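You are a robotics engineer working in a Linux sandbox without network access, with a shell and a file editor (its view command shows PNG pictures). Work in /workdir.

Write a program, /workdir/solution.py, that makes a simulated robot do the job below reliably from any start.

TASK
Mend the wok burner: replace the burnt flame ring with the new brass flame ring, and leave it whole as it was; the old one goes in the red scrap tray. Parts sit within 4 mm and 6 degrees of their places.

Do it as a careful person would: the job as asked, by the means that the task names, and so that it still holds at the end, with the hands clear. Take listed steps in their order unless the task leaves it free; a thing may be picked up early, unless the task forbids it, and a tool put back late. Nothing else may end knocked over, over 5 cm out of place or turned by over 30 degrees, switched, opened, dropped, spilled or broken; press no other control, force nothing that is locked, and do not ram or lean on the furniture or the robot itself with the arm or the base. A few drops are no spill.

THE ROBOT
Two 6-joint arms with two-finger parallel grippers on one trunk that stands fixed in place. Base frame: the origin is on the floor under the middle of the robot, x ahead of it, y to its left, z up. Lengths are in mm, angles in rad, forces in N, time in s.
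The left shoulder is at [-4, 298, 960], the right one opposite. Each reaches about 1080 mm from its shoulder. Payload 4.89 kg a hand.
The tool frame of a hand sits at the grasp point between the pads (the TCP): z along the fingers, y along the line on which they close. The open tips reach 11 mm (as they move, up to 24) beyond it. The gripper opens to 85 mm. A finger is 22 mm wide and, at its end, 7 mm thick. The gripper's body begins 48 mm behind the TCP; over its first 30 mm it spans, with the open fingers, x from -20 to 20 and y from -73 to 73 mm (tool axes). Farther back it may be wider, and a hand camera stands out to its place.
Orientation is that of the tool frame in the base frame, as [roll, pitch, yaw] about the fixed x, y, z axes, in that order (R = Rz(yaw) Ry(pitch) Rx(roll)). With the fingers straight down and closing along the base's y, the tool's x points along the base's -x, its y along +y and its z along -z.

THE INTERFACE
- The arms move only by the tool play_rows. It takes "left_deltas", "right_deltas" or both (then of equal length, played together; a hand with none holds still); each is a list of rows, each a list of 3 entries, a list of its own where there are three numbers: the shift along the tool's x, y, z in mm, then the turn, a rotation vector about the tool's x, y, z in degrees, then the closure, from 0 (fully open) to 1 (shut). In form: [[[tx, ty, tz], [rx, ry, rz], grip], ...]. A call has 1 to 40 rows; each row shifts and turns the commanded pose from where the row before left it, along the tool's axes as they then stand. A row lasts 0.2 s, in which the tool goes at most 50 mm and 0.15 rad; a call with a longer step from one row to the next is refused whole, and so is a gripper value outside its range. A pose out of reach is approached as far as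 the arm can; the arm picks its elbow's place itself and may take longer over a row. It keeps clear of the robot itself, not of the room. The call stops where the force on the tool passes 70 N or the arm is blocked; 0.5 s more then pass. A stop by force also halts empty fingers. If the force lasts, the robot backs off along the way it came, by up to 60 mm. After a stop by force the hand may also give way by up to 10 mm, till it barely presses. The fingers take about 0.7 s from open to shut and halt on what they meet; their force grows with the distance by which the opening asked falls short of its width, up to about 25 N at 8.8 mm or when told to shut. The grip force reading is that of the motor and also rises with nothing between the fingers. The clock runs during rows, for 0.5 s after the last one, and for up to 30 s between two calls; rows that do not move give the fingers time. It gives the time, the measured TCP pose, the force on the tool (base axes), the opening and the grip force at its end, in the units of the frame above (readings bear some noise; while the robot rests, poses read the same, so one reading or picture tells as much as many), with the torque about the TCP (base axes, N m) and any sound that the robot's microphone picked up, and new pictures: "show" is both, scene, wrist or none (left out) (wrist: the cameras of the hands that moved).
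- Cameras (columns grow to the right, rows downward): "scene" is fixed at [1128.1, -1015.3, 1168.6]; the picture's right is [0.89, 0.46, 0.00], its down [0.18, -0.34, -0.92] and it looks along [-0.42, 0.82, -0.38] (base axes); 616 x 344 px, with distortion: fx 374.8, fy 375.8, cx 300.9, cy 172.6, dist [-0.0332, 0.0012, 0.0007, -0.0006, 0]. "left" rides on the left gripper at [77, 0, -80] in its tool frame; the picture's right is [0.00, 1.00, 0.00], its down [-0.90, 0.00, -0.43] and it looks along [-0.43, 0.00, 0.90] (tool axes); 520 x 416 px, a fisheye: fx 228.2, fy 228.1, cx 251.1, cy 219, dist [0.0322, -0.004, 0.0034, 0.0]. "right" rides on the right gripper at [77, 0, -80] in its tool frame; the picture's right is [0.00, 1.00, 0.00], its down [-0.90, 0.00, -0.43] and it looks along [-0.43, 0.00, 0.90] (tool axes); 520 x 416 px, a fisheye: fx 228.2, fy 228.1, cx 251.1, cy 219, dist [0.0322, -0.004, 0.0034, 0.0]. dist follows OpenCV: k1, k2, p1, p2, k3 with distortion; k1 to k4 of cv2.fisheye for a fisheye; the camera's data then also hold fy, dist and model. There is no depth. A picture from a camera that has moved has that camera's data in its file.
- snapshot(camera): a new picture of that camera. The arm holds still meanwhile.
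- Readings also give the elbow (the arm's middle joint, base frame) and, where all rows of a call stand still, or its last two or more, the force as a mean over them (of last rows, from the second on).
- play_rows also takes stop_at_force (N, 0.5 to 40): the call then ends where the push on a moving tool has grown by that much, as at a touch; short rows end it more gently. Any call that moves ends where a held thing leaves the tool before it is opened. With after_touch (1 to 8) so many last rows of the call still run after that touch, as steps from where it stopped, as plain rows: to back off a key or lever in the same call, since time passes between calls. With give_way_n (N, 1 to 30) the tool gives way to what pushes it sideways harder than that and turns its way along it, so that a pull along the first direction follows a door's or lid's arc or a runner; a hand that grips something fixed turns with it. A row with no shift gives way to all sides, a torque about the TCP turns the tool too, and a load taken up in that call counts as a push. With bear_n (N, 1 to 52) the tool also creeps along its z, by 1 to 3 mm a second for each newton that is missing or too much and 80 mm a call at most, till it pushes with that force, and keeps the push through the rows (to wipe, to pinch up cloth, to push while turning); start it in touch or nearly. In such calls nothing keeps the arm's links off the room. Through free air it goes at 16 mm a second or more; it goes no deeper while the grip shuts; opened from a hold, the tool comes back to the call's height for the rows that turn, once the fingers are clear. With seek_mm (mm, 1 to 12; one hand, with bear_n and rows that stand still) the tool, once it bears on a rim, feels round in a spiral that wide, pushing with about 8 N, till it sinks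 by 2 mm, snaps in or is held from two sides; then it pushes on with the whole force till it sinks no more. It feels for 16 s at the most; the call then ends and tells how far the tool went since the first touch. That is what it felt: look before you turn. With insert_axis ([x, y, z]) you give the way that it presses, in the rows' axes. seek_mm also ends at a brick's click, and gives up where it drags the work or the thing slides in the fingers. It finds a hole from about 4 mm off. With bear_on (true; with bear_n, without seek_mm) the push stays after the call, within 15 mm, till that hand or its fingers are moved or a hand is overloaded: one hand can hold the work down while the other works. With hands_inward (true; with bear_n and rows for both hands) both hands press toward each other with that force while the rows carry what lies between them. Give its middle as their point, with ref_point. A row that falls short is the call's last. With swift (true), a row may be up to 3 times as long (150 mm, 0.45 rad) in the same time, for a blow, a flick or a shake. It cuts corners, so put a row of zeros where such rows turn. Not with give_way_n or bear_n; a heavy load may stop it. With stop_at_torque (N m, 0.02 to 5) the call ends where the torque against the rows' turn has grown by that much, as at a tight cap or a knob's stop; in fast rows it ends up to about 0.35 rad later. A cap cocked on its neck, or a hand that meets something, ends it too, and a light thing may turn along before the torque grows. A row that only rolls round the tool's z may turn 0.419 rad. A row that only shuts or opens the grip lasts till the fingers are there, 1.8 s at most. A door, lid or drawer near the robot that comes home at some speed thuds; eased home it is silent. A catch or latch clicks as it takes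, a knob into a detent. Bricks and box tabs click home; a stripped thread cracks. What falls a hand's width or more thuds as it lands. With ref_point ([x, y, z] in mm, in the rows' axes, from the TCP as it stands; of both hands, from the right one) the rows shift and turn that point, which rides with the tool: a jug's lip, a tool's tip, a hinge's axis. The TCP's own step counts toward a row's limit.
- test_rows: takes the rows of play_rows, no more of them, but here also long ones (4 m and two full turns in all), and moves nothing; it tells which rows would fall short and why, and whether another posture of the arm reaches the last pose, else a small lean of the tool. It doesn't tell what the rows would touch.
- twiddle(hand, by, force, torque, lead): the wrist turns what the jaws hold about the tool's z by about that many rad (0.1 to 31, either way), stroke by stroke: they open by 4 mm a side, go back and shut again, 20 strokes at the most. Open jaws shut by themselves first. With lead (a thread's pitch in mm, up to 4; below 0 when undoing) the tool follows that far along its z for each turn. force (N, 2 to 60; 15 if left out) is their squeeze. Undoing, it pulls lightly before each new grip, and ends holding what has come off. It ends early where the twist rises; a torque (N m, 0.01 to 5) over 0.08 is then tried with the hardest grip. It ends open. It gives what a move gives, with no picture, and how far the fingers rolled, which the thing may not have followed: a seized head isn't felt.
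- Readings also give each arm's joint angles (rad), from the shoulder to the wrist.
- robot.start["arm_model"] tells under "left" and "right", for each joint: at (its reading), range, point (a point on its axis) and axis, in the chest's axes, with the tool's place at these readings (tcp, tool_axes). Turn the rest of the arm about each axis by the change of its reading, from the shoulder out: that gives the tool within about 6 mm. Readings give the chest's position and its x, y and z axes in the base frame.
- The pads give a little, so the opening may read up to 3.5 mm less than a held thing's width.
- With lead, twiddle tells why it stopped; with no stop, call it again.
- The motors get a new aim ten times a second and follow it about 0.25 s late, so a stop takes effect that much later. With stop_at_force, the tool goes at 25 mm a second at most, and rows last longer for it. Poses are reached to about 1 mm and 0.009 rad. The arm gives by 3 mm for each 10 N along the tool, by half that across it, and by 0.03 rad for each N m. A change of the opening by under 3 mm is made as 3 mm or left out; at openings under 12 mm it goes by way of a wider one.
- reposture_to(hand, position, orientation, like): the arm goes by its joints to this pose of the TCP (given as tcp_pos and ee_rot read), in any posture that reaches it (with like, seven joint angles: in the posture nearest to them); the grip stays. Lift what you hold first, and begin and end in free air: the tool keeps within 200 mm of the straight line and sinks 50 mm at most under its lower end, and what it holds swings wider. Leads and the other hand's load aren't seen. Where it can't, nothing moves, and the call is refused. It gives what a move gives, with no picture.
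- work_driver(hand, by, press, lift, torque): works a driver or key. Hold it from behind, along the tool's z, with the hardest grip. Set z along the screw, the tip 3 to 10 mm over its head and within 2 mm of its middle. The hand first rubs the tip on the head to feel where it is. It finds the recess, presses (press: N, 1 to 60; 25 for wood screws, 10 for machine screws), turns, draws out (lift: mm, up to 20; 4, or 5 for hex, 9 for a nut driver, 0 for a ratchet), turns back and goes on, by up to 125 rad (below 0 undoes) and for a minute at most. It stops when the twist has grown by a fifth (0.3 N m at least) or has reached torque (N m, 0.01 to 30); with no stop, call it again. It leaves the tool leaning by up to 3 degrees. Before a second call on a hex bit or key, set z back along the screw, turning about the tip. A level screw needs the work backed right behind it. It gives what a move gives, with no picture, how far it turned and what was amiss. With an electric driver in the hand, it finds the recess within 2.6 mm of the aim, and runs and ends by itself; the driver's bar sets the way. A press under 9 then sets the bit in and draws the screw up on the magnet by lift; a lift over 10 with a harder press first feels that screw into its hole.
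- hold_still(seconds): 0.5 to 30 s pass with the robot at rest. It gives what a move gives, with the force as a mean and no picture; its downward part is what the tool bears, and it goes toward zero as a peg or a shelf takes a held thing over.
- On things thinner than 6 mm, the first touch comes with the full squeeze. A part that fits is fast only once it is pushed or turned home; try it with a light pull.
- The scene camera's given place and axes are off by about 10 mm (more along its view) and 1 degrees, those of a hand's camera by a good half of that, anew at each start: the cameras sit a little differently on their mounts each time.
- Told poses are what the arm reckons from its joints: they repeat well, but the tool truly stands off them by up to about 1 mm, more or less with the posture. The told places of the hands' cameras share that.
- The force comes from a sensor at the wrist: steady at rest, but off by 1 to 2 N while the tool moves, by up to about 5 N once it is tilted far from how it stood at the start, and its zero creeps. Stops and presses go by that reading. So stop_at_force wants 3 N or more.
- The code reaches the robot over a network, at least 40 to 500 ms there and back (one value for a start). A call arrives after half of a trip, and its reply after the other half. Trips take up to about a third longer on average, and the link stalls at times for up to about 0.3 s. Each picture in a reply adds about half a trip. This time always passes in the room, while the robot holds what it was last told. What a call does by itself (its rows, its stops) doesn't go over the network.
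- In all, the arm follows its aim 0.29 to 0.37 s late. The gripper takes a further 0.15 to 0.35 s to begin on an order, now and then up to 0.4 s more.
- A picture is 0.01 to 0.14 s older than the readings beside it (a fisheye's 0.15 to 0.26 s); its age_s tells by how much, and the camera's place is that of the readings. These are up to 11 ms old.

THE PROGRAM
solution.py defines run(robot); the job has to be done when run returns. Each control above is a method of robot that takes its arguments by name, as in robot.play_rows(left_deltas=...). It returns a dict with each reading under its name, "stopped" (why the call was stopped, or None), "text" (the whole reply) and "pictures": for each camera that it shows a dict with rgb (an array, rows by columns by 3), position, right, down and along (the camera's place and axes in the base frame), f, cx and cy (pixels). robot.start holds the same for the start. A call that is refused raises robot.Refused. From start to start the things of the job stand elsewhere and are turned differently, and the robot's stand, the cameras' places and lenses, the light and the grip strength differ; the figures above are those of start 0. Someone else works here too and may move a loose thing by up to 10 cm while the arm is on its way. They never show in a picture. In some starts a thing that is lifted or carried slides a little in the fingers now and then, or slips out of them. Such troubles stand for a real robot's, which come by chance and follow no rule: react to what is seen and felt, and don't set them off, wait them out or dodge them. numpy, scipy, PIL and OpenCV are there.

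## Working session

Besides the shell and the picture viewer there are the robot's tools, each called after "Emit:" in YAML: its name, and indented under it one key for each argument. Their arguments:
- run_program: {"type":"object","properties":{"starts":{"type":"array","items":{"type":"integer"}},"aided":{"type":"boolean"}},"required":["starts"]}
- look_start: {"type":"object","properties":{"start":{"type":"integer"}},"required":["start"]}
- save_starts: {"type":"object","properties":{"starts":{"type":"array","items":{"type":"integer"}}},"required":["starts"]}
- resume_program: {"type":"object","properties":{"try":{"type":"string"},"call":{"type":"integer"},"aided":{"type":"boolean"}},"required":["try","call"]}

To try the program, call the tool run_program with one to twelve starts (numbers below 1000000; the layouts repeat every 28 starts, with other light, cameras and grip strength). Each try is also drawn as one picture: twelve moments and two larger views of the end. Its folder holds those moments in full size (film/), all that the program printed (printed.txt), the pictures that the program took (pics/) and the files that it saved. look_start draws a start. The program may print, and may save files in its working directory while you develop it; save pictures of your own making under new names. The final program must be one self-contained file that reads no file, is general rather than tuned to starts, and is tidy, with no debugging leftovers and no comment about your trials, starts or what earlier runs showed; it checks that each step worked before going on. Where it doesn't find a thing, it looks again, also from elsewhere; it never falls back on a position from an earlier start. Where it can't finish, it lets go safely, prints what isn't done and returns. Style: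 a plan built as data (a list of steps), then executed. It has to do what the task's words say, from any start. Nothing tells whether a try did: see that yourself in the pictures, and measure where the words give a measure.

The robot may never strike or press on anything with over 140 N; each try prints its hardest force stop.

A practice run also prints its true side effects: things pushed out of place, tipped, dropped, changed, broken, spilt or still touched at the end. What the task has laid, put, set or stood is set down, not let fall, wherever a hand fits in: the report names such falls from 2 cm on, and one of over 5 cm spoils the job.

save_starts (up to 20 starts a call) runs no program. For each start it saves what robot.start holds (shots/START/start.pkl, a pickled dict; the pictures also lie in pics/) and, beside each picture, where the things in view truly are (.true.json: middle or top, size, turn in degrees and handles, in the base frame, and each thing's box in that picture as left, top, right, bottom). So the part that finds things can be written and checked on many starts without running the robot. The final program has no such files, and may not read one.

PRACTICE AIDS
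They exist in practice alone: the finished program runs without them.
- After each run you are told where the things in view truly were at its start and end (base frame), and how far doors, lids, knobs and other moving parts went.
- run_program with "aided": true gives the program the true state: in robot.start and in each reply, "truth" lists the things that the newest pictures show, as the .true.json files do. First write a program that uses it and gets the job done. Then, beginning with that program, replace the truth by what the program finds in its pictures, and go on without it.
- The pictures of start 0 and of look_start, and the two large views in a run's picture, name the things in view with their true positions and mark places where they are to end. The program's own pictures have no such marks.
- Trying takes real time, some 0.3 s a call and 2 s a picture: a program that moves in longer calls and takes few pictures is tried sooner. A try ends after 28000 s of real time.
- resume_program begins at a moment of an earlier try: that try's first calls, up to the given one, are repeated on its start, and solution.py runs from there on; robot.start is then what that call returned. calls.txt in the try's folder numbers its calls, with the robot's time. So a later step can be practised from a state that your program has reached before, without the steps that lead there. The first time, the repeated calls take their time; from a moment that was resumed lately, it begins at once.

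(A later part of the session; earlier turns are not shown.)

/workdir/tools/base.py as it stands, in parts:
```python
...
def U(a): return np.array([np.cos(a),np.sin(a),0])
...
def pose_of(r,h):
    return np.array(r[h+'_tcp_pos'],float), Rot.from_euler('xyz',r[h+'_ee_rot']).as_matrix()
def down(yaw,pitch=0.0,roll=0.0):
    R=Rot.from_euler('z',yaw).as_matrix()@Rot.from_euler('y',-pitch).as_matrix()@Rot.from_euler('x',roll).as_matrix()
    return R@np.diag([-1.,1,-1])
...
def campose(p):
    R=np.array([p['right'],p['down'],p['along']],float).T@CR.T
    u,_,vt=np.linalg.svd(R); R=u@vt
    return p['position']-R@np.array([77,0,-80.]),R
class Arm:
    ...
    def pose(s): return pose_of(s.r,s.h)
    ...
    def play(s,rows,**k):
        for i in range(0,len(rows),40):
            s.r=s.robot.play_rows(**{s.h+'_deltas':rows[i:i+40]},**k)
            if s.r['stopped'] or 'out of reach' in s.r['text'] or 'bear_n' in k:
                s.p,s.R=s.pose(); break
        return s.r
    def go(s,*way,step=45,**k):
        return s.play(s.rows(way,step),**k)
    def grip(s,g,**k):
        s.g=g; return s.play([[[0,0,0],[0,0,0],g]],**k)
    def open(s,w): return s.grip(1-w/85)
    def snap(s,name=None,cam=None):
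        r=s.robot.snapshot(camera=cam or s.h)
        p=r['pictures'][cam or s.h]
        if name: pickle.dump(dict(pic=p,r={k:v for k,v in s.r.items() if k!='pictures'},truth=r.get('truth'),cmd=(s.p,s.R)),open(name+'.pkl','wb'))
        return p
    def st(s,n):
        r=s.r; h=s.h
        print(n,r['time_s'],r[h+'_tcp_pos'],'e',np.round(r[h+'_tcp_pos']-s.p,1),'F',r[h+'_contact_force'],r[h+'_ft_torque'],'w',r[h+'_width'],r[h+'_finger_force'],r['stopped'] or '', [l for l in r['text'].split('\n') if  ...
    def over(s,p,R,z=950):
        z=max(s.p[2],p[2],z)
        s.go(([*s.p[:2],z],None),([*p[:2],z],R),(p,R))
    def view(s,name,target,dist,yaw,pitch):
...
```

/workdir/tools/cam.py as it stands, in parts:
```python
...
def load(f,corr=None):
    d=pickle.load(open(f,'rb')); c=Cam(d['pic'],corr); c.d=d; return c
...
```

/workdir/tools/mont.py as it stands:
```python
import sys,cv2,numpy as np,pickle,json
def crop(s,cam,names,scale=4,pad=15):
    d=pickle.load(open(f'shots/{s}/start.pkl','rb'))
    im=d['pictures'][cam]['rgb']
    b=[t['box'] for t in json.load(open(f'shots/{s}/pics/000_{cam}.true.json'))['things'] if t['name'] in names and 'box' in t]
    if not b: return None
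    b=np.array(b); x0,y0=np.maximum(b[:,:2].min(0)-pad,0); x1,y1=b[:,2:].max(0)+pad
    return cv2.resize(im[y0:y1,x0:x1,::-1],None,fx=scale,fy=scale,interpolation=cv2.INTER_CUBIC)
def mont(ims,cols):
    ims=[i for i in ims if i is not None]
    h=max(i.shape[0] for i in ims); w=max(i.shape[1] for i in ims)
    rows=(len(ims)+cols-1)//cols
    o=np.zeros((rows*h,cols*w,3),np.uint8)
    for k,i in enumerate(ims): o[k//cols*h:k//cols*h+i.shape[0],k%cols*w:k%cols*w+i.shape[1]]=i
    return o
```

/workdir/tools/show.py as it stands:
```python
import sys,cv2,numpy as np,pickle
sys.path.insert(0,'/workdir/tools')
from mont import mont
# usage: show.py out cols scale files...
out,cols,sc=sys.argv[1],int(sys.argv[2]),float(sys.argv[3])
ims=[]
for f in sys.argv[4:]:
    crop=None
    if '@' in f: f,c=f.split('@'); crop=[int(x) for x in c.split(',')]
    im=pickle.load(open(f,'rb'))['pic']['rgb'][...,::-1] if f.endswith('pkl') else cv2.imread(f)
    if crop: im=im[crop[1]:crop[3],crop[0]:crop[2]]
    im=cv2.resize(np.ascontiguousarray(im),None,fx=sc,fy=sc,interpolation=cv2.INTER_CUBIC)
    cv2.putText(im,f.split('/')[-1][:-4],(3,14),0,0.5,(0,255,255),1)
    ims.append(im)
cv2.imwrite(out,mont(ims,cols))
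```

View /workdir/tmp/a.png

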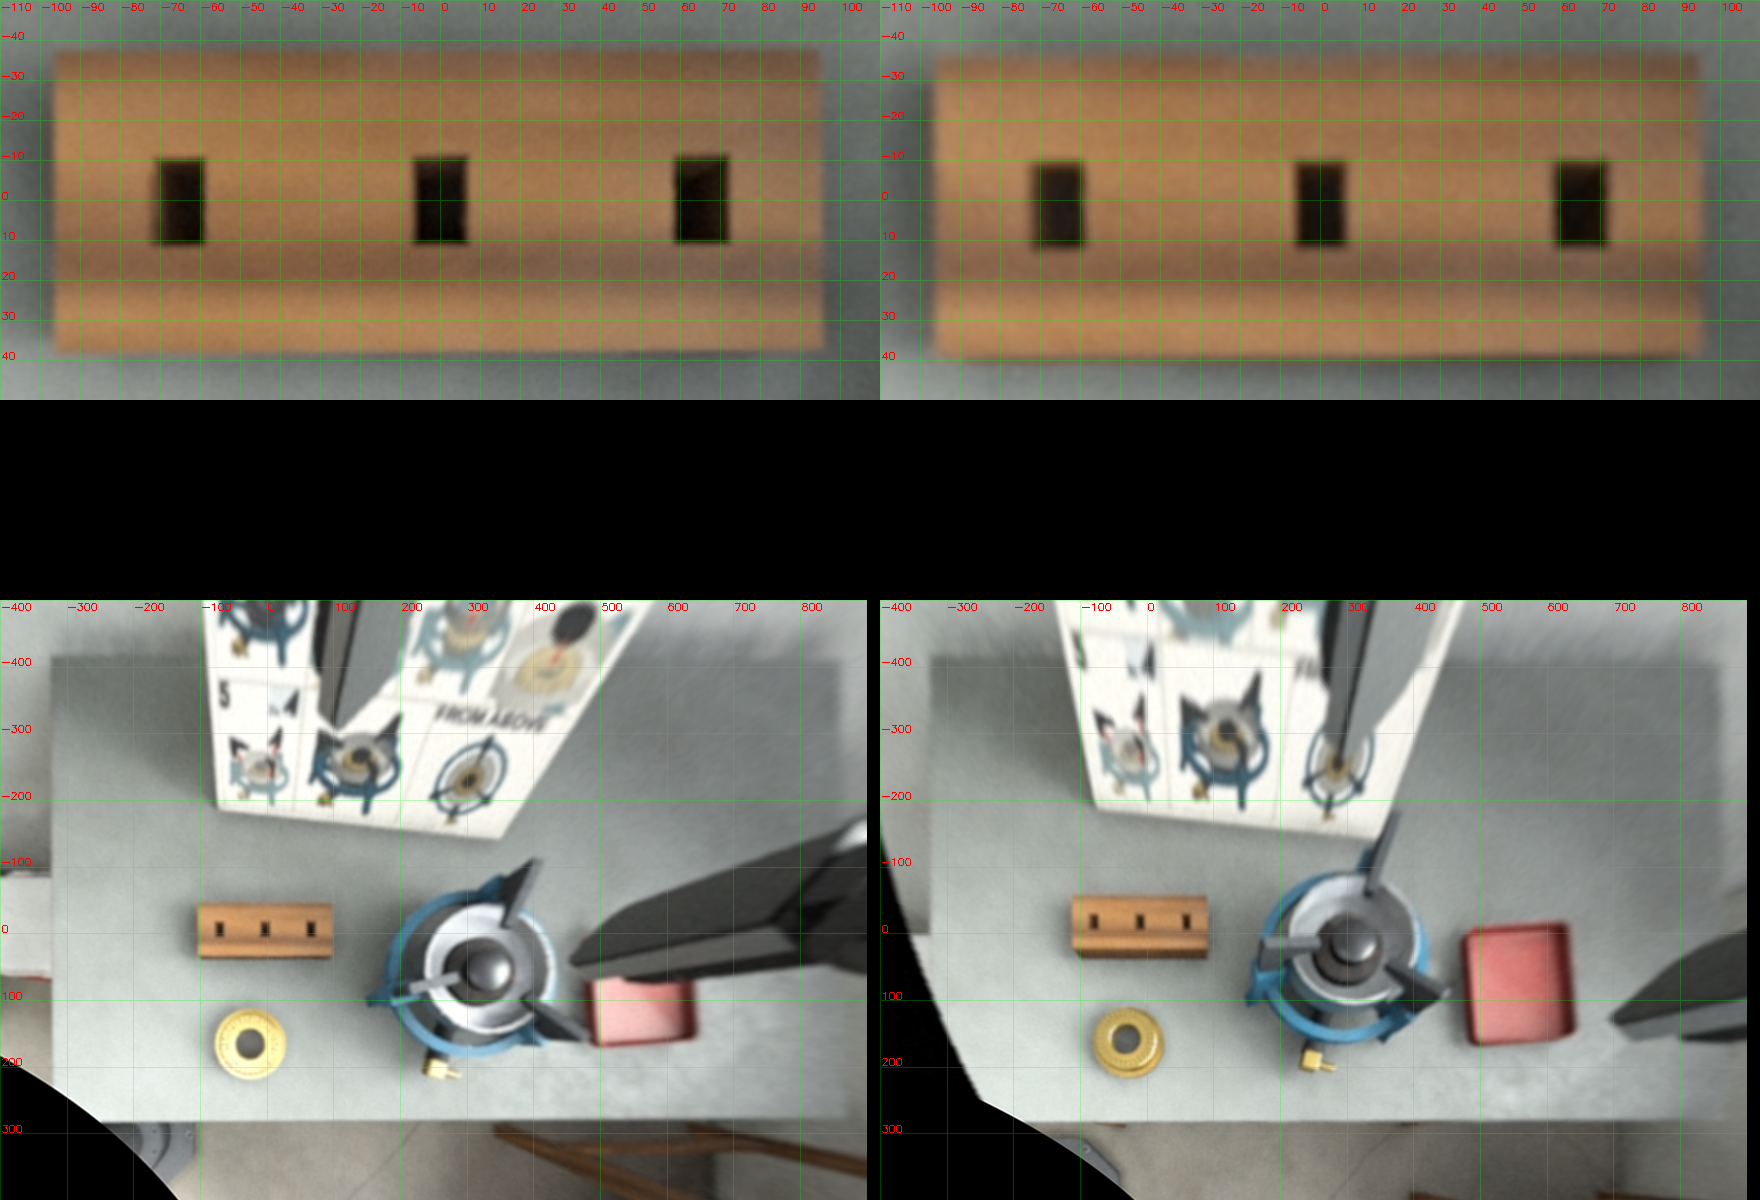

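View /workdir/tmp/b.png

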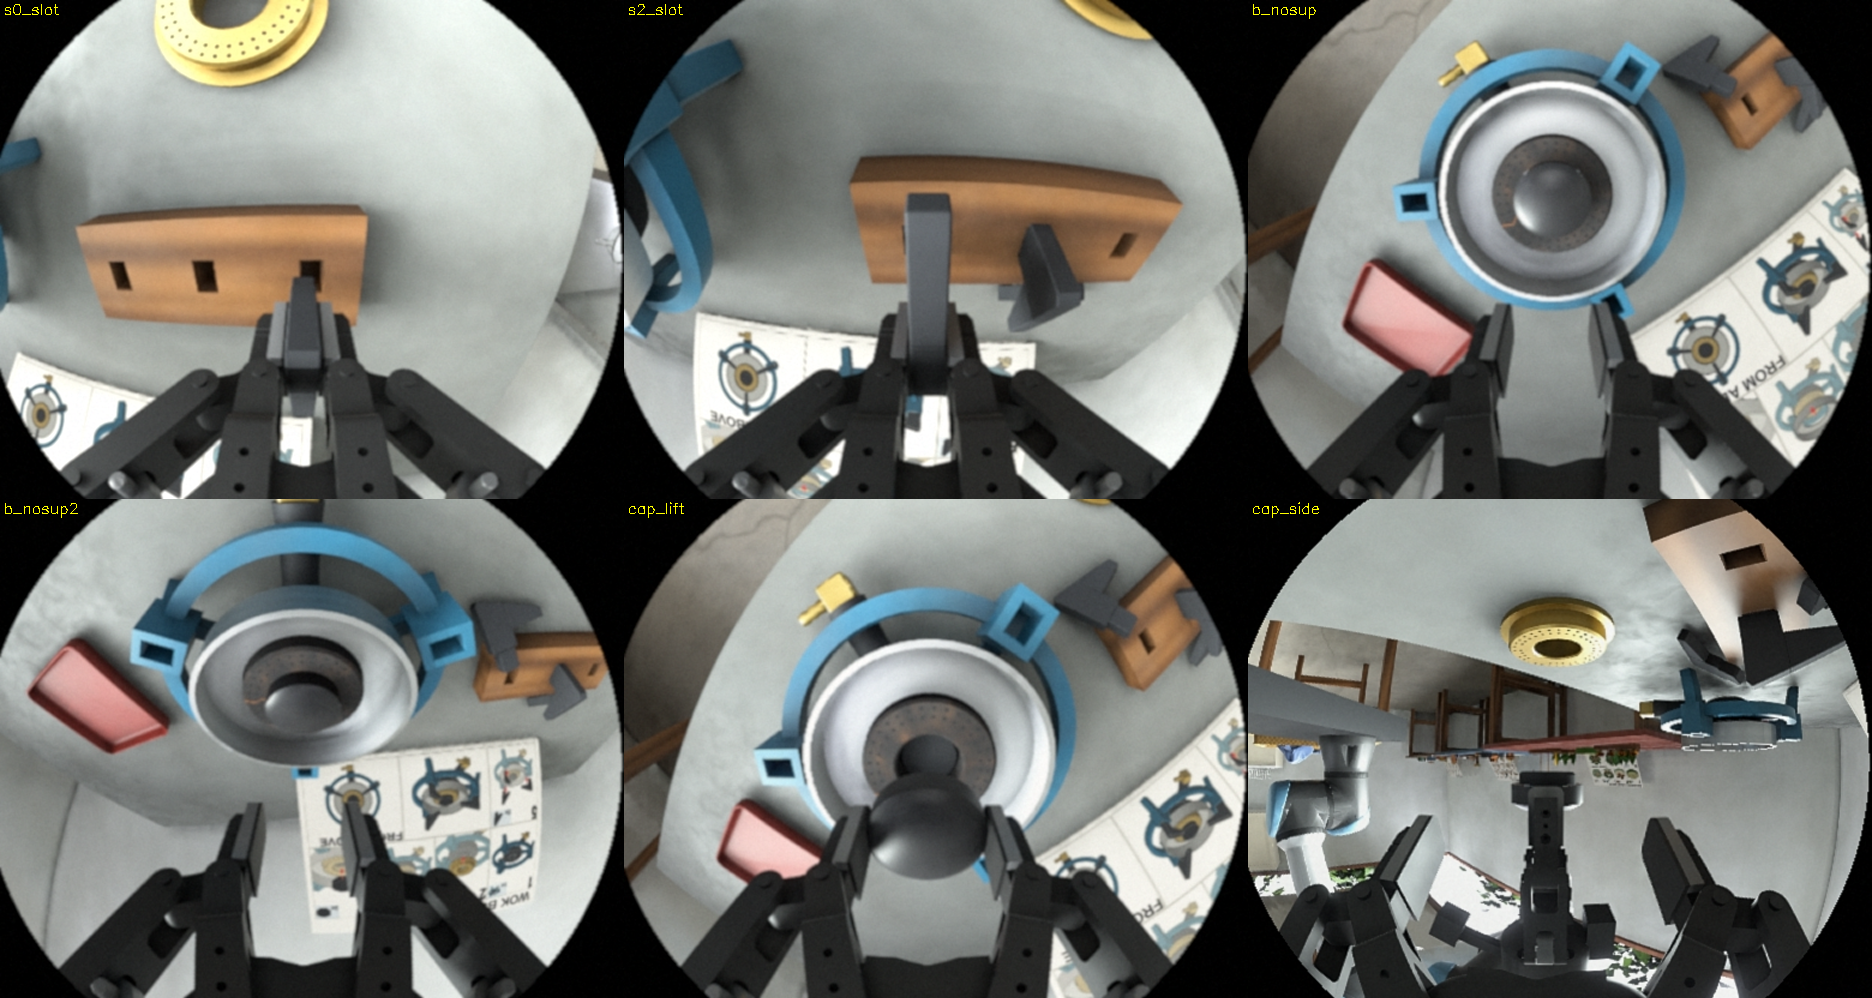

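```bash
cd /workdir; cat > tmp/e.py <<'E'
import pickle,glob,sys,os
sys.path.insert(0,'tools')
from base import *
for f in sorted(glob.glob(sys.argv[1]+'/*.pkl'),key=lambda f:pickle.load(open(f,'rb'))['r']['time_s']):
    d=pickle.load(open(f,'rb')); r=d['r']; p=d['pic']; h='left' if 'side' in f else 'right'
    q,Q=campose(p); c,C=d['cmd']; m,M=pose_of(r,h)
    print(os.path.basename(f),np.round(q-c,1),np.round(Rot.from_matrix(Q@C.T).as_rotvec()*1000,1),'| read-cam',np.round(m-q,1))
E
python3 tmp/e.py runs/007_start0; grep -n "over slot\|^in" runs/007_start0/printed.txt | cut -c1-150
```

```text
ov1.pkl [ 0.4 -0.5 -0.6] [-0.8  0.2  0.9] | read-cam [-0.5  0.5 -0.5]
ov2.pkl [ 0.1 -0.4 -0.3] [-2.7  2.5  3.1] | read-cam [-0.6  0.3 -0.5]
s0_grip.pkl [-0.1 -0.3  0.4] [-2.3 -2.4 -1.9] | read-cam [-0.2 -0.  -0.3]
s0_lift.pkl [-0.4 -0.7 -0.2] [-3.  -2.2 -1.9] | read-cam [-0.2  0.3 -0.1]
s0_slot.pkl [ 0.8 -0.5  0.1] [-1.3  2.1 -3. ] | read-cam [-0.4  0.1  0.1]
s0_left.pkl [0.6 0.6 0.5] [ 0.6 -2.3 -0.1] | read-cam [-0.3  0.2 -0.1]
s1_grip.pkl [ 0.8 -0.2 -0.1] [ 2.2 -4.8  4. ] | read-cam [-0.5  0.7 -0.1]
s1_lift.pkl [ 0.6 -0.1  0.6] [ 2.9 -4.4  4.4] | read-cam [-0.2  0.3 -0.2]
s1_slot.pkl [ 0.3  0.2 -0. ] [ 1.9 -3.5 -2.1] | read-cam [-0.1  0.5  0.3]
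s1_left.pkl [0.6 0.  0.6] [ 1.4 -2.5  6.3] | read-cam [-0.4  0.3 -0. ]
s2_grip.pkl [1.9 0.7 1.4] [-5.2  1.4  5.8] | read-cam [-0.2  0.4 -0.4]
s2_lift.pkl [1.6 1.7 0.7] [-1.6  2.3  6.8] | read-cam [-0.4  0.5 -0.2]
s2_slot.pkl [1.  1.1 0.3] [-6.  -4.6  7.7] | read-cam [-0.4  0.3 -0.4]
s2_left.pkl [ 0.7 -0.2  0.1] [-2.3  4.2 -2.1] | read-cam [-0.2 -0.  -0.1]
b_nosup.pkl [-0.2 -1.7 -0.3] [ 1.8  5.6 -0.6] | read-cam [-0.1  0.1 -0.3]
b_nosup2.pkl [-0.  -1.3 -0.2] [ 0.7  8.6 -2.3] | read-cam [-0.3  0.1 -0.3]
cap_at.pkl [ 0.  -1.  -0.3] [ 0.   1.9 -3.3] | read-cam [-0.5  0.2 -0.5]
cap_grip.pkl [-0.  -1.   0.2] [-0.3  1.5 -3.3] | read-cam [-0.5  0.2 -0.4]
cap_lift.pkl [-0.1 -1.8 -0.5] [-0.3  1.6 -3.4] | read-cam [-0.3  0.2 -0.1]
cap_side.pkl [-0.6 -0.2  0.1] [-2.6 -0.9 -0.6] | read-cam [-0.1  0.6  0.1]
5:over slot 27.6 [657.9, 49.3, 830.2] e [ 0.3 -0.4  0.2] F [-0.1, -0.2, -2.1] [0.0, 0.01, 0.0] w 11.9 24.5  
6:in 29.5 [657.9, 49.3, 819.8] e [0. 0. 0.] F [-0.7, 0.2, -1.4] [-0.03, -0.05, 0.0] w 11.9 25.1 stopped in row 5 (right hand): the force on the tool c
12:over slot 47.2 [700.2, 8.0, 830.3] e [0.2 0.7 0.3] F [0.3, -0.1, -2.3] [0.0, 0.05, 0.01] w 11.9 25.5  
13:in 49.3 [699.7, 7.2, 818.7] e [0. 0. 0.] F [0.3, -0.1, -2.4] [0.0, 0.06, 0.0] w 11.9 24.5 stopped in row 5 (right hand): the force on the tool chan
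19:over slot 65.3 [743.0, -33.7, 829.9] e [ 0.6  1.4 -0.1] F [-0.2, 0.3, -1.7] [-0.06, -0.06, -0.03] w 11.9 24.6  
20:in 67.3 [743.0, -34.0, 821.6] e [0. 0. 0.] F [-0.1, 0.1, -0.6] [0.06, -0.13, -0.03] w 11.9 25.1 stopped in row 5 (right hand): the force on the too
```

```bash
cd /workdir; python3 - <<'E'
s=open('tools/base.py').read()
s+='''
    def push(s,d,force=6,step=5):
        p0=s.p.copy(); R=s.R; d=np.array(d,float); u=d/np.linalg.norm(d)
        bias=s.pose()[0]-p0
        s.go((p0+d,None),step=step,stop_at_force=force)
        if s.r['stopped']:
            s.p=p0+u*((s.pose()[0]-p0)@u); s.R=R
            return True
        return False
    def insert(s,P,zin,tag=''):
        # P: TCP place when seated
        y=s.R[:,1]
        for o in [0,1.1,-1.1,2.2,-2.2]:
            s.go((P+y*o+Z*(zin+4),None),step=10)
            s.push(-Z*(zin+7),5)
            print(tag,'offset',o,'z-left',np.round(s.p[2]-P[2],1),s.r[s.h+'_contact_force'])
            if s.p[2]-P[2]<3: return True
            s.go((s.p*[1,1,0]+Z*(P[2]+zin+4),None),step=10)
        return False
'''
s=s.replace("r['stopped'] or '', [l","(r['stopped'] or '')[:30], [l[:150]").replace("'chest','time',","'chest','time','stopped in',")
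open('tools/base.py','w').write(s)
E
cat tools/base.py > solution.py; cat >> solution.py <<'E'
def run(robot):
    A=Arm(robot,'right'); L=Arm(robot,'left')
    L.go(([470,330,1110],None))
    B=np.array([843.7,-236.2,0.]); K=np.array([700,7.3,0.])
    def KF(x,y,z=0): return K+U(-np.pi/4)*x+U(np.pi/4)*y+Z*z
    def side(name,P,R,Lp):
        A.over(P,R)
        R2=down(-np.pi/2,1.1)
        L.go(([Lp[0],250,1000],R2),(Lp,R2)); L.r=robot.hold_still(seconds=0.5)
        L.snap(name)
        L.go(([Lp[0],250,1000],R2),([470,330,1110],down(0)))
    for k,(deg,hd,pit,slot) in enumerate([(-90,90,0,-65),(150,-30,0,0),(30,30,0.4,65)]):
        a=np.radians(deg); R=down(np.radians(hd),pit); P=B+U(a)*106
        A.g=0.55
        A.over(P+Z*920,R); 
        A.go((P+Z*858,R),step=20)
        A.grip(1.0); A.st('grip')
        A.go((P+Z*890,R),step=8)
        S=KF(slot,0); R=down(np.pi/4,pit)
        A.over(S+Z*830,R); A.snap(f's{k}_slot')
        if not A.insert(S+Z*800,20): return
        A.snap(f's{k}_in')
        A.open(35); A.st('open')
        A.go((S+Z*880,R),step=20); A.snap(f's{k}_left')
    A.view('blk_full',K+Z*790,220,0.785,0)
    A.view('blk_full2',K+Z*790,220,0,0.3)
    A.g=0.15
    A.over(B+Z*900,down(0)); A.go((B+Z*843,None),step=10)
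    A.grip(1); A.st('cap grip')
    A.go((B+Z*900,None),step=10)
    A.over(KF(-200,60,790),down(0.3)); A.push(-Z*30); A.st('cap down'); A.open(72); A.go((A.p+Z*60,None))
    A.view('cap1',KF(-200,60,760),170,0.3,0); A.view('cap2',KF(-200,60,760),170,0.3,0.6)
    A.view('b_nocap',B+Z*820,200,0,0)
    A.open(30)
    R=down(0)
    P=B+np.array([0,75,0])
    A.over(P+Z*880,R); A.push(-Z*40); A.st('shield at'); A.snap('sh_at')
    A.grip(1); A.st('shield grip'); A.snap('sh_grip')
    A.go((P+Z*880,None),step=6); A.st('shield lift'); A.snap('sh_lift')
    side('sh_side',np.array([560,-150,900.]),down(np.pi/2),[640,60,880])
    A.over(KF(-200,-120,810)+U(0.785+np.pi/2)*75,down(0.785)); A.push(-Z*45); A.st('shield down'); A.open(30); A.go((A.p+Z*60,None))
    A.open(85)
    A.view('shield1',KF(-200,-120,760),220,0.3,0); A.view('shield2',KF(-200,-120,760),220,0.3,0.6)
    A.view('b_noshield',B+Z*820,190,0,0)
    A.view('b_noshield2',B+Z*820,190,0.5,0.7)
    A.open(45)
    P=B+np.array([0,30,0])
    A.over(P+Z*870,down(0)); A.push(-Z*39); A.st('ring at'); A.snap('r_at')
    A.grip(1); A.st('ring grip'); A.snap('r_grip')
    A.go((P+Z*870,None),step=6); A.st('ring lift'); A.snap('r_lift')
    side('r_side',np.array([560,-120,920.]),down(np.pi/2),[590,10,860])
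    A.view('b_bare',B+Z*800,210,0,0)
    A.view('b_bare2',B+Z*800,210,0.5,0.6)
E
```

```text
(no output)
```

Emit:
run_program:
  starts: [0]
  aided: true

```text
start 0: the program ran to its end; ended at 199 s after 111 calls; force stops 0; side effects: none; picture: runs/008_start0/film.png
truly, at the start (base frame, mm): wok burner frame middle [836.0, -240.0, 782.0], turned -60.0 degrees; wind shield middle [844.0, -236.0, 821.0], turned -60.0 degrees; brass flame ring middle [568.0, -92.0, 751.0], turned 34.0 degrees; burner cap middle [844.0, -236.0, 826.0], turned -60.0 degrees; pan support middle [917.0, -194.0, 840.0], turned 30.0 degrees; pan support middle [771.0, -193.0, 840.0], turned 150.0 degrees; pan support middle [843.0, -321.0, 840.0], turned -90.0 degrees; burnt flame ring middle [844.0, -236.0, 811.0], turned -60.0 degrees; red scrap tray top [1030.0, -440.0, 744.0], turned -41.0 degrees; slotted block middle [700.0, 7.0, 753.0], turned -45.0 degrees
truly, at the end (base frame, mm): wok burner frame middle [836.0, -240.0, 782.0], turned -60.0 degrees; wind shield middle [476.0, 64.0, 755.0], turned -9.0 degrees; brass flame ring middle [568.0, -92.0, 751.0], turned 34.0 degrees; burner cap middle [605.0, 193.0, 753.0], turned -39.0 degrees; pan support middle [732.0, -53.0, 782.0], turned 45.0 degrees; pan support middle [715.0, 21.0, 782.0], turned -136.0 degrees; pan support middle [848.0, -238.0, 828.0], turned 166.0 degrees; burnt flame ring middle [844.0, -235.0, 811.0], turned -60.0 degrees; red scrap tray top [1030.0, -440.0, 744.0], turned -41.0 degrees; slotted block middle [700.0, 7.0, 753.0], turned -46.0 degrees; red scrap tray middle [1030.0, -440.0, 751.0], turned -41.0 degrees; leaflet middle [989.0, 83.0, 873.0], turned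 -51.0 degrees
grip 11.1 [843.7, -342.3, 857.5] e [ 0.  -0.1 -0.5] F [-0.3, -0.1, 0.1] [0.02, -0.01, 0.0] w 11.9 24.8  
 offset 0 z-left -3.0 [0.2, -0.2, -0.1]
open 25.1 [655.6, 53.6, 798.3] e [1.6 0.3 1.3] F [-0.1, -0.3, 0.0] [0.06, -0.01, 0.0] w 34.8 0.1  
grip 34.0 [753.3, -182.7, 859.6] e [1.4 0.5 1.6] F [-0.5, -0.9, 0.3] [0.04, -0.01, 0.01] w 11.9 24.8  
 offset 0 z-left 1.5 [0.0, -0.4, -2.0]
open 44.9 [701.1, 7.2, 801.7] e [ 1.1 -0.1  0.2] F [-0.1, -0.2, -0.3] [0.04, -0.01, 0.01] w 35.6 0.0  
grip 52.9 [936.6, -183.2, 857.9] e [ 1.1  0.  -0.1] F [-0.1, -0.1, 0.1] [0.01, -0.05, 0.0] w 11.9 25.0  
 offset 0 z-left 0.4 [-0.4, -0.3, -1.6]
open 63.0 [747.2, -37.9, 800.6] e [1.2 0.8 0.2] F [-0.6, -0.1, 0.1] [0.0, -0.09, -0.04] w 35.6 0.0  
cap grip 83.4 [843.2, -238.5, 842.8] e [-0.5 -2.3 -0.2] F [-4.6, -7.2, 2.0] [-0.14, 0.13, -0.04] w 60.5 24.7  
cap down 92.2 [602.2, 191.5, 777.7] e [1.2 0.4 0. ] F [0.1, -0.1, 0.7] [0.03, 0.01, 0.0] w 51.6 24.8 stopped in row 5 (right hand): 
shield at 115.7 [844.5, -161.0, 839.8] e [ 0.8  0.2 -0.2] F [0.3, 0.4, 0.4] [-0.04, 0.04, 0.0] w 29.7 0.1  
shield grip 117.6 [844.4, -161.0, 839.9] e [ 0.7  0.2 -0.1] F [0.0, 0.4, 0.3] [0.04, -0.04, 0.01] w 4.3 22.5  
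shield lift 120.1 [843.8, -161.5, 880.0] e [ 0.1 -0.3  0. ] F [-0.2, -0.4, -3.3] [0.22, 0.03, -0.04] w 3.2 20.8  
shield down 141.2 [421.9, 116.6, 777.7] e [ 1.2 -0.3  0. ] F [-0.6, -0.6, 1.6] [0.12, -0.07, -0.01] w 3.2 20.4 stopped in row 9 (right hand): 
ring at 169.8 [844.6, -207.0, 855.5] e [ 0.9 -0.8  0. ] F [0.0, -0.2, 1.5] [0.03, 0.04, 0.01] w 45.1 0.4 stopped in row 6 (right hand): 
ring grip 172.0 [844.9, -206.8, 857.8] e [ 1.2 -0.6  2.3] F [0.7, -1.1, 5.2] [0.07, 0.09, 0.02] w 0.0 15.7  
ring lift 173.6 [844.3, -206.9, 868.6] e [0. 0. 0.] F [0.3, 0.2, -0.1] [-0.03, 0.03, -0.02] w 0.0 16.9 stopped in row 3 (right hand):
```

```bash
cd /workdir; R=runs/008_start0; head -20 $R/calls.txt; python3 tools/show.py tmp/b.png 3 1.2 $R/{s0_slot,s1_slot,s1_in,blk_full2,cap2,sh_lift,sh_side,shield2,b_noshield}.pkl
```

```text
1 0.1 s snapshot
2 0.5 s snapshot
3 2.8 s play_rows
4 7.8 s play_rows
5 9.5 s play_rows
6 11.1 s play_rows
7 12.7 s play_rows
8 15.0 s play_rows
9 15.2 s snapshot
10 21.1 s play_rows
11 23.2 s play_rows
12 23.4 s snapshot
13 25.1 s play_rows
14 26.9 s play_rows
15 27.2 s snapshot
16 30.7 s play_rows
17 32.3 s play_rows
18 34.0 s play_rows
19 35.6 s play_rows
20 39.5 s play_rows
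```

View /workdir/tmp/b.png

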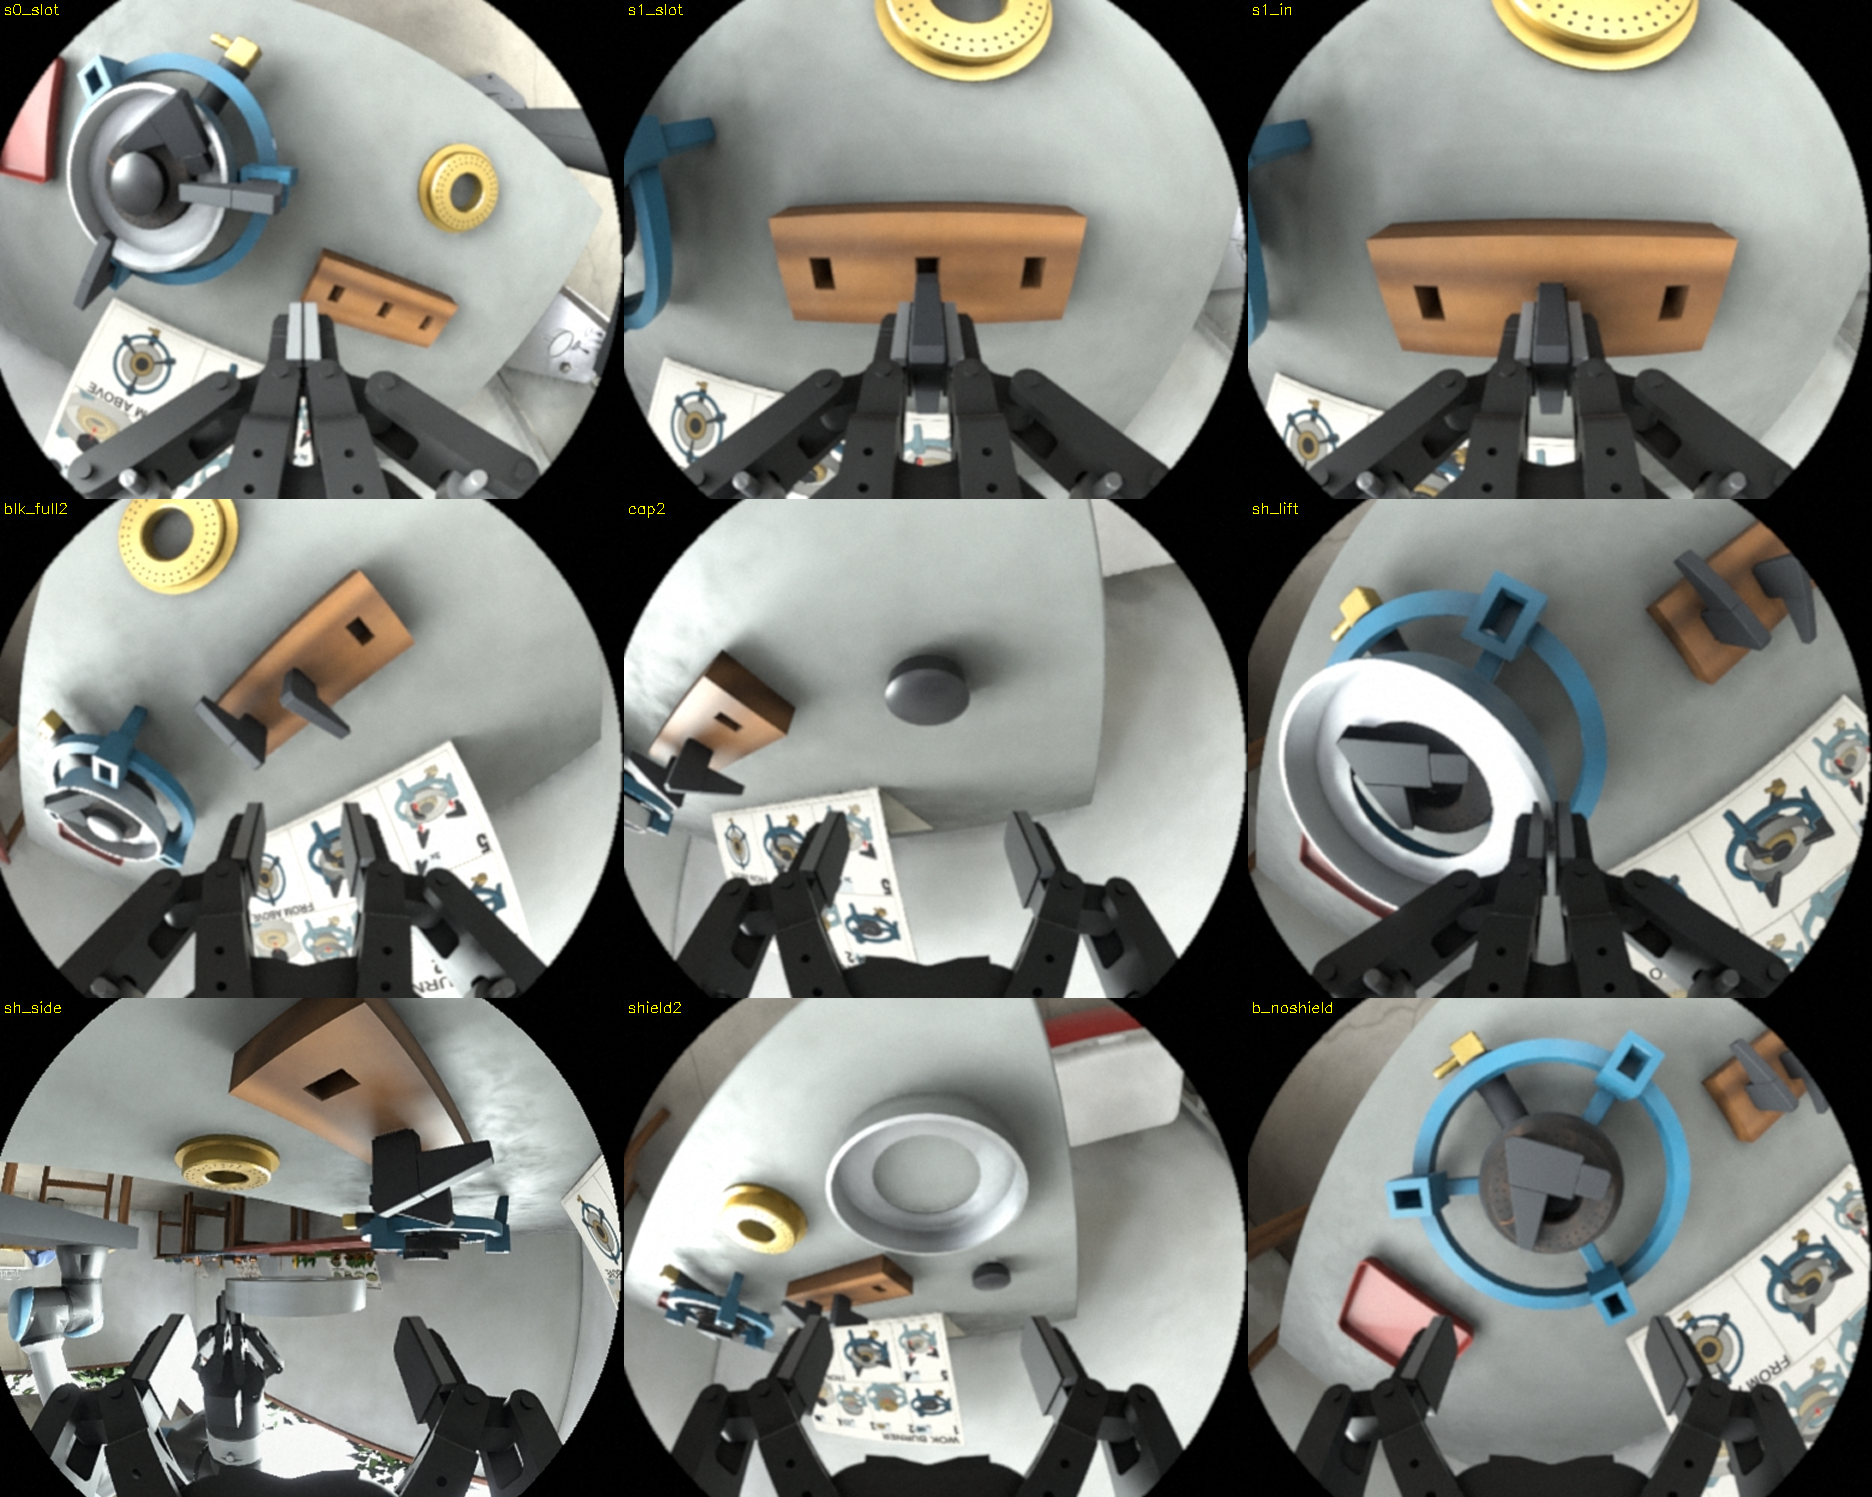

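```bash
cd /workdir; python3 - <<'E'
s=open('tools/base.py').read()
s=s.replace("                s.p,s.R=s.pose(); break","                if 'as was asked' not in (s.r['stopped'] or ''): print('STOP',s.r['time_s'],s.r['stopped'],s.r[s.h+'_tcp_pos'],[l for l in s.r['text'].split('\\n') if 'reach' in l or 'sound' in l or 'heard' in l])\n                s.p,s.R=s.pose(); break")
open('tools/base.py','w').write(s)
t=open('solution.py').read()
open('solution.py','w').write(s+t[t.index('def run(robot)'):])
E
```

```text
(no output)
```

Emit:
run_program:
  starts: [0]
  aided: true

```text
start 0: the program ran to its end; ended at 198 s after 114 calls; force stops 0; side effects: burner burnt is still touched; picture: runs/009_start0/film.png
truly, at the start (base frame, mm): wok burner frame middle [836.0, -240.0, 782.0], turned -60.0 degrees; wind shield middle [844.0, -236.0, 821.0], turned -60.0 degrees; brass flame ring middle [568.0, -92.0, 751.0], turned 34.0 degrees; burner cap middle [844.0, -236.0, 826.0], turned -60.0 degrees; pan support middle [917.0, -194.0, 840.0], turned 30.0 degrees; pan support middle [771.0, -193.0, 840.0], turned 150.0 degrees; pan support middle [843.0, -321.0, 840.0], turned -90.0 degrees; burnt flame ring middle [844.0, -236.0, 811.0], turned -60.0 degrees; red scrap tray top [1030.0, -440.0, 744.0], turned -41.0 degrees; slotted block middle [700.0, 7.0, 753.0], turned -45.0 degrees
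truly, at the end (base frame, mm): wok burner frame middle [836.0, -241.0, 782.0], turned -60.0 degrees; wind shield middle [474.0, 63.0, 755.0], turned -16.0 degrees; brass flame ring middle [568.0, -92.0, 751.0], turned 34.0 degrees; burner cap middle [601.0, 191.0, 753.0], turned -43.0 degrees; pan support middle [730.0, -54.0, 782.0], turned 45.0 degrees; pan support middle [714.0, 21.0, 782.0], turned -136.0 degrees; pan support middle [669.0, 68.0, 782.0], turned -136.0 degrees; burnt flame ring middle [833.0, -278.0, 905.0], turned -41.0 degrees; red scrap tray top [1030.0, -440.0, 744.0], turned -41.0 degrees; slotted block middle [700.0, 7.0, 753.0], turned -46.0 degrees; red scrap tray middle [1030.0, -440.0, 751.0], turned -41.0 degrees; leaflet middle [989.0, 83.0, 873.0], turned -51.0 degrees
grip 11.1 [843.7, -342.3, 857.5] e [ 0.  -0.1 -0.5] F [-0.3, -0.1, 0.1] [0.02, -0.01, 0.0] w 11.9 24.8  
 offset 0 z-left -0.4 [-0.4, 0.0, -1.5]
open 22.1 [653.9, 52.8, 799.5] e [-0.1 -0.5 -0.1] F [0.1, -0.2, 0.6] [0.04, 0.02, 0.01] w 35.6 0.1  
grip 31.0 [751.9, -183.4, 858.3] e [-0.  -0.2  0.3] F [0.4, 1.3, -0.5] [0.1, -0.08, -0.01] w 11.9 24.8  
 offset 0 z-left 0.3 [-0.1, 0.1, -1.8]
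open 41.8 [699.7, 6.9, 800.4] e [-0.3 -0.4  0.1] F [-0.1, -0.1, -0.1] [0.01, 0.01, 0.0] w 35.6 0.0  
grip 50.0 [935.3, -183.6, 857.9] e [-0.2 -0.4 -0.1] F [0.0, -0.9, 0.3] [-0.04, -0.08, -0.03] w 11.9 25.0  
 offset 0 z-left 17.2 [-0.5, 0.3, -3.0]
 offset 1.1 z-left -0.1 [-0.6, -0.8, -1.9]
open 63.7 [744.4, -38.9, 800.4] e [-0.8 -1.   0.5] F [-0.4, 0.2, -0.2] [-0.03, -0.08, -0.04] w 35.6 0.1  
cap grip 80.8 [842.6, -236.9, 842.9] e [-1.1 -0.7 -0.1] F [-0.1, -0.1, 0.6] [-0.02, 0.02, 0.02] w 51.6 24.7  
cap down 89.1 [600.4, 190.5, 769.8] e [-0.6 -0.6  0. ] F [-0.2, 0.1, 1.2] [-0.05, -0.06, 0.01] w 51.6 25.2 stopped in row 6 (right hand): 
shield at 112.5 [842.6, -162.2, 840.3] e [-1.1 -1.   0.3] F [0.2, -0.2, 0.3] [0.03, 0.03, 0.01] w 30.5 0.0  
shield grip 114.2 [842.8, -162.2, 840.5] e [-0.9 -1.   0.5] F [0.9, 0.3, 0.2] [0.03, -0.04, 0.08] w 4.9 22.7  
shield lift 116.8 [842.8, -161.9, 880.2] e [-0.9 -0.7  0.2] F [0.0, -0.4, -2.3] [0.18, 0.0, 0.0] w 4.9 22.7  
shield down 138.0 [420.1, 116.3, 774.5] e [-0.6 -0.6  0. ] F [0.3, 0.3, 0.1] [0.09, -0.05, 0.03] w 4.9 22.8 stopped in row 9 (right hand): 
ring at 168.1 [842.8, -207.5, 831.4] e [-0.9 -1.3  0.4] F [-0.1, 0.1, 0.5] [-0.02, -0.01, 0.01] w 44.8 0.0  
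ring grip 170.7 [843.3, -205.8, 831.4] e [-0.4  0.4  0.4] F [1.1, 3.2, 0.8] [0.02, 0.03, 0.07] w 25.1 24.8  
ring lift 173.3 [842.8, -207.8, 870.3] e [-0.9 -1.6  0.3] F [0.3, -0.3, -3.9] [0.16, 0.04, -0.02] w 25.1 24.7
```

```bash
cd /workdir; R=runs/009_start0; python3 tools/show.py tmp/b.png 3 1.2 $R/{b_nocap,b_noshield2,r_lift,r_side,b_bare,b_bare2}.pkl
```

```text
(no output)
```

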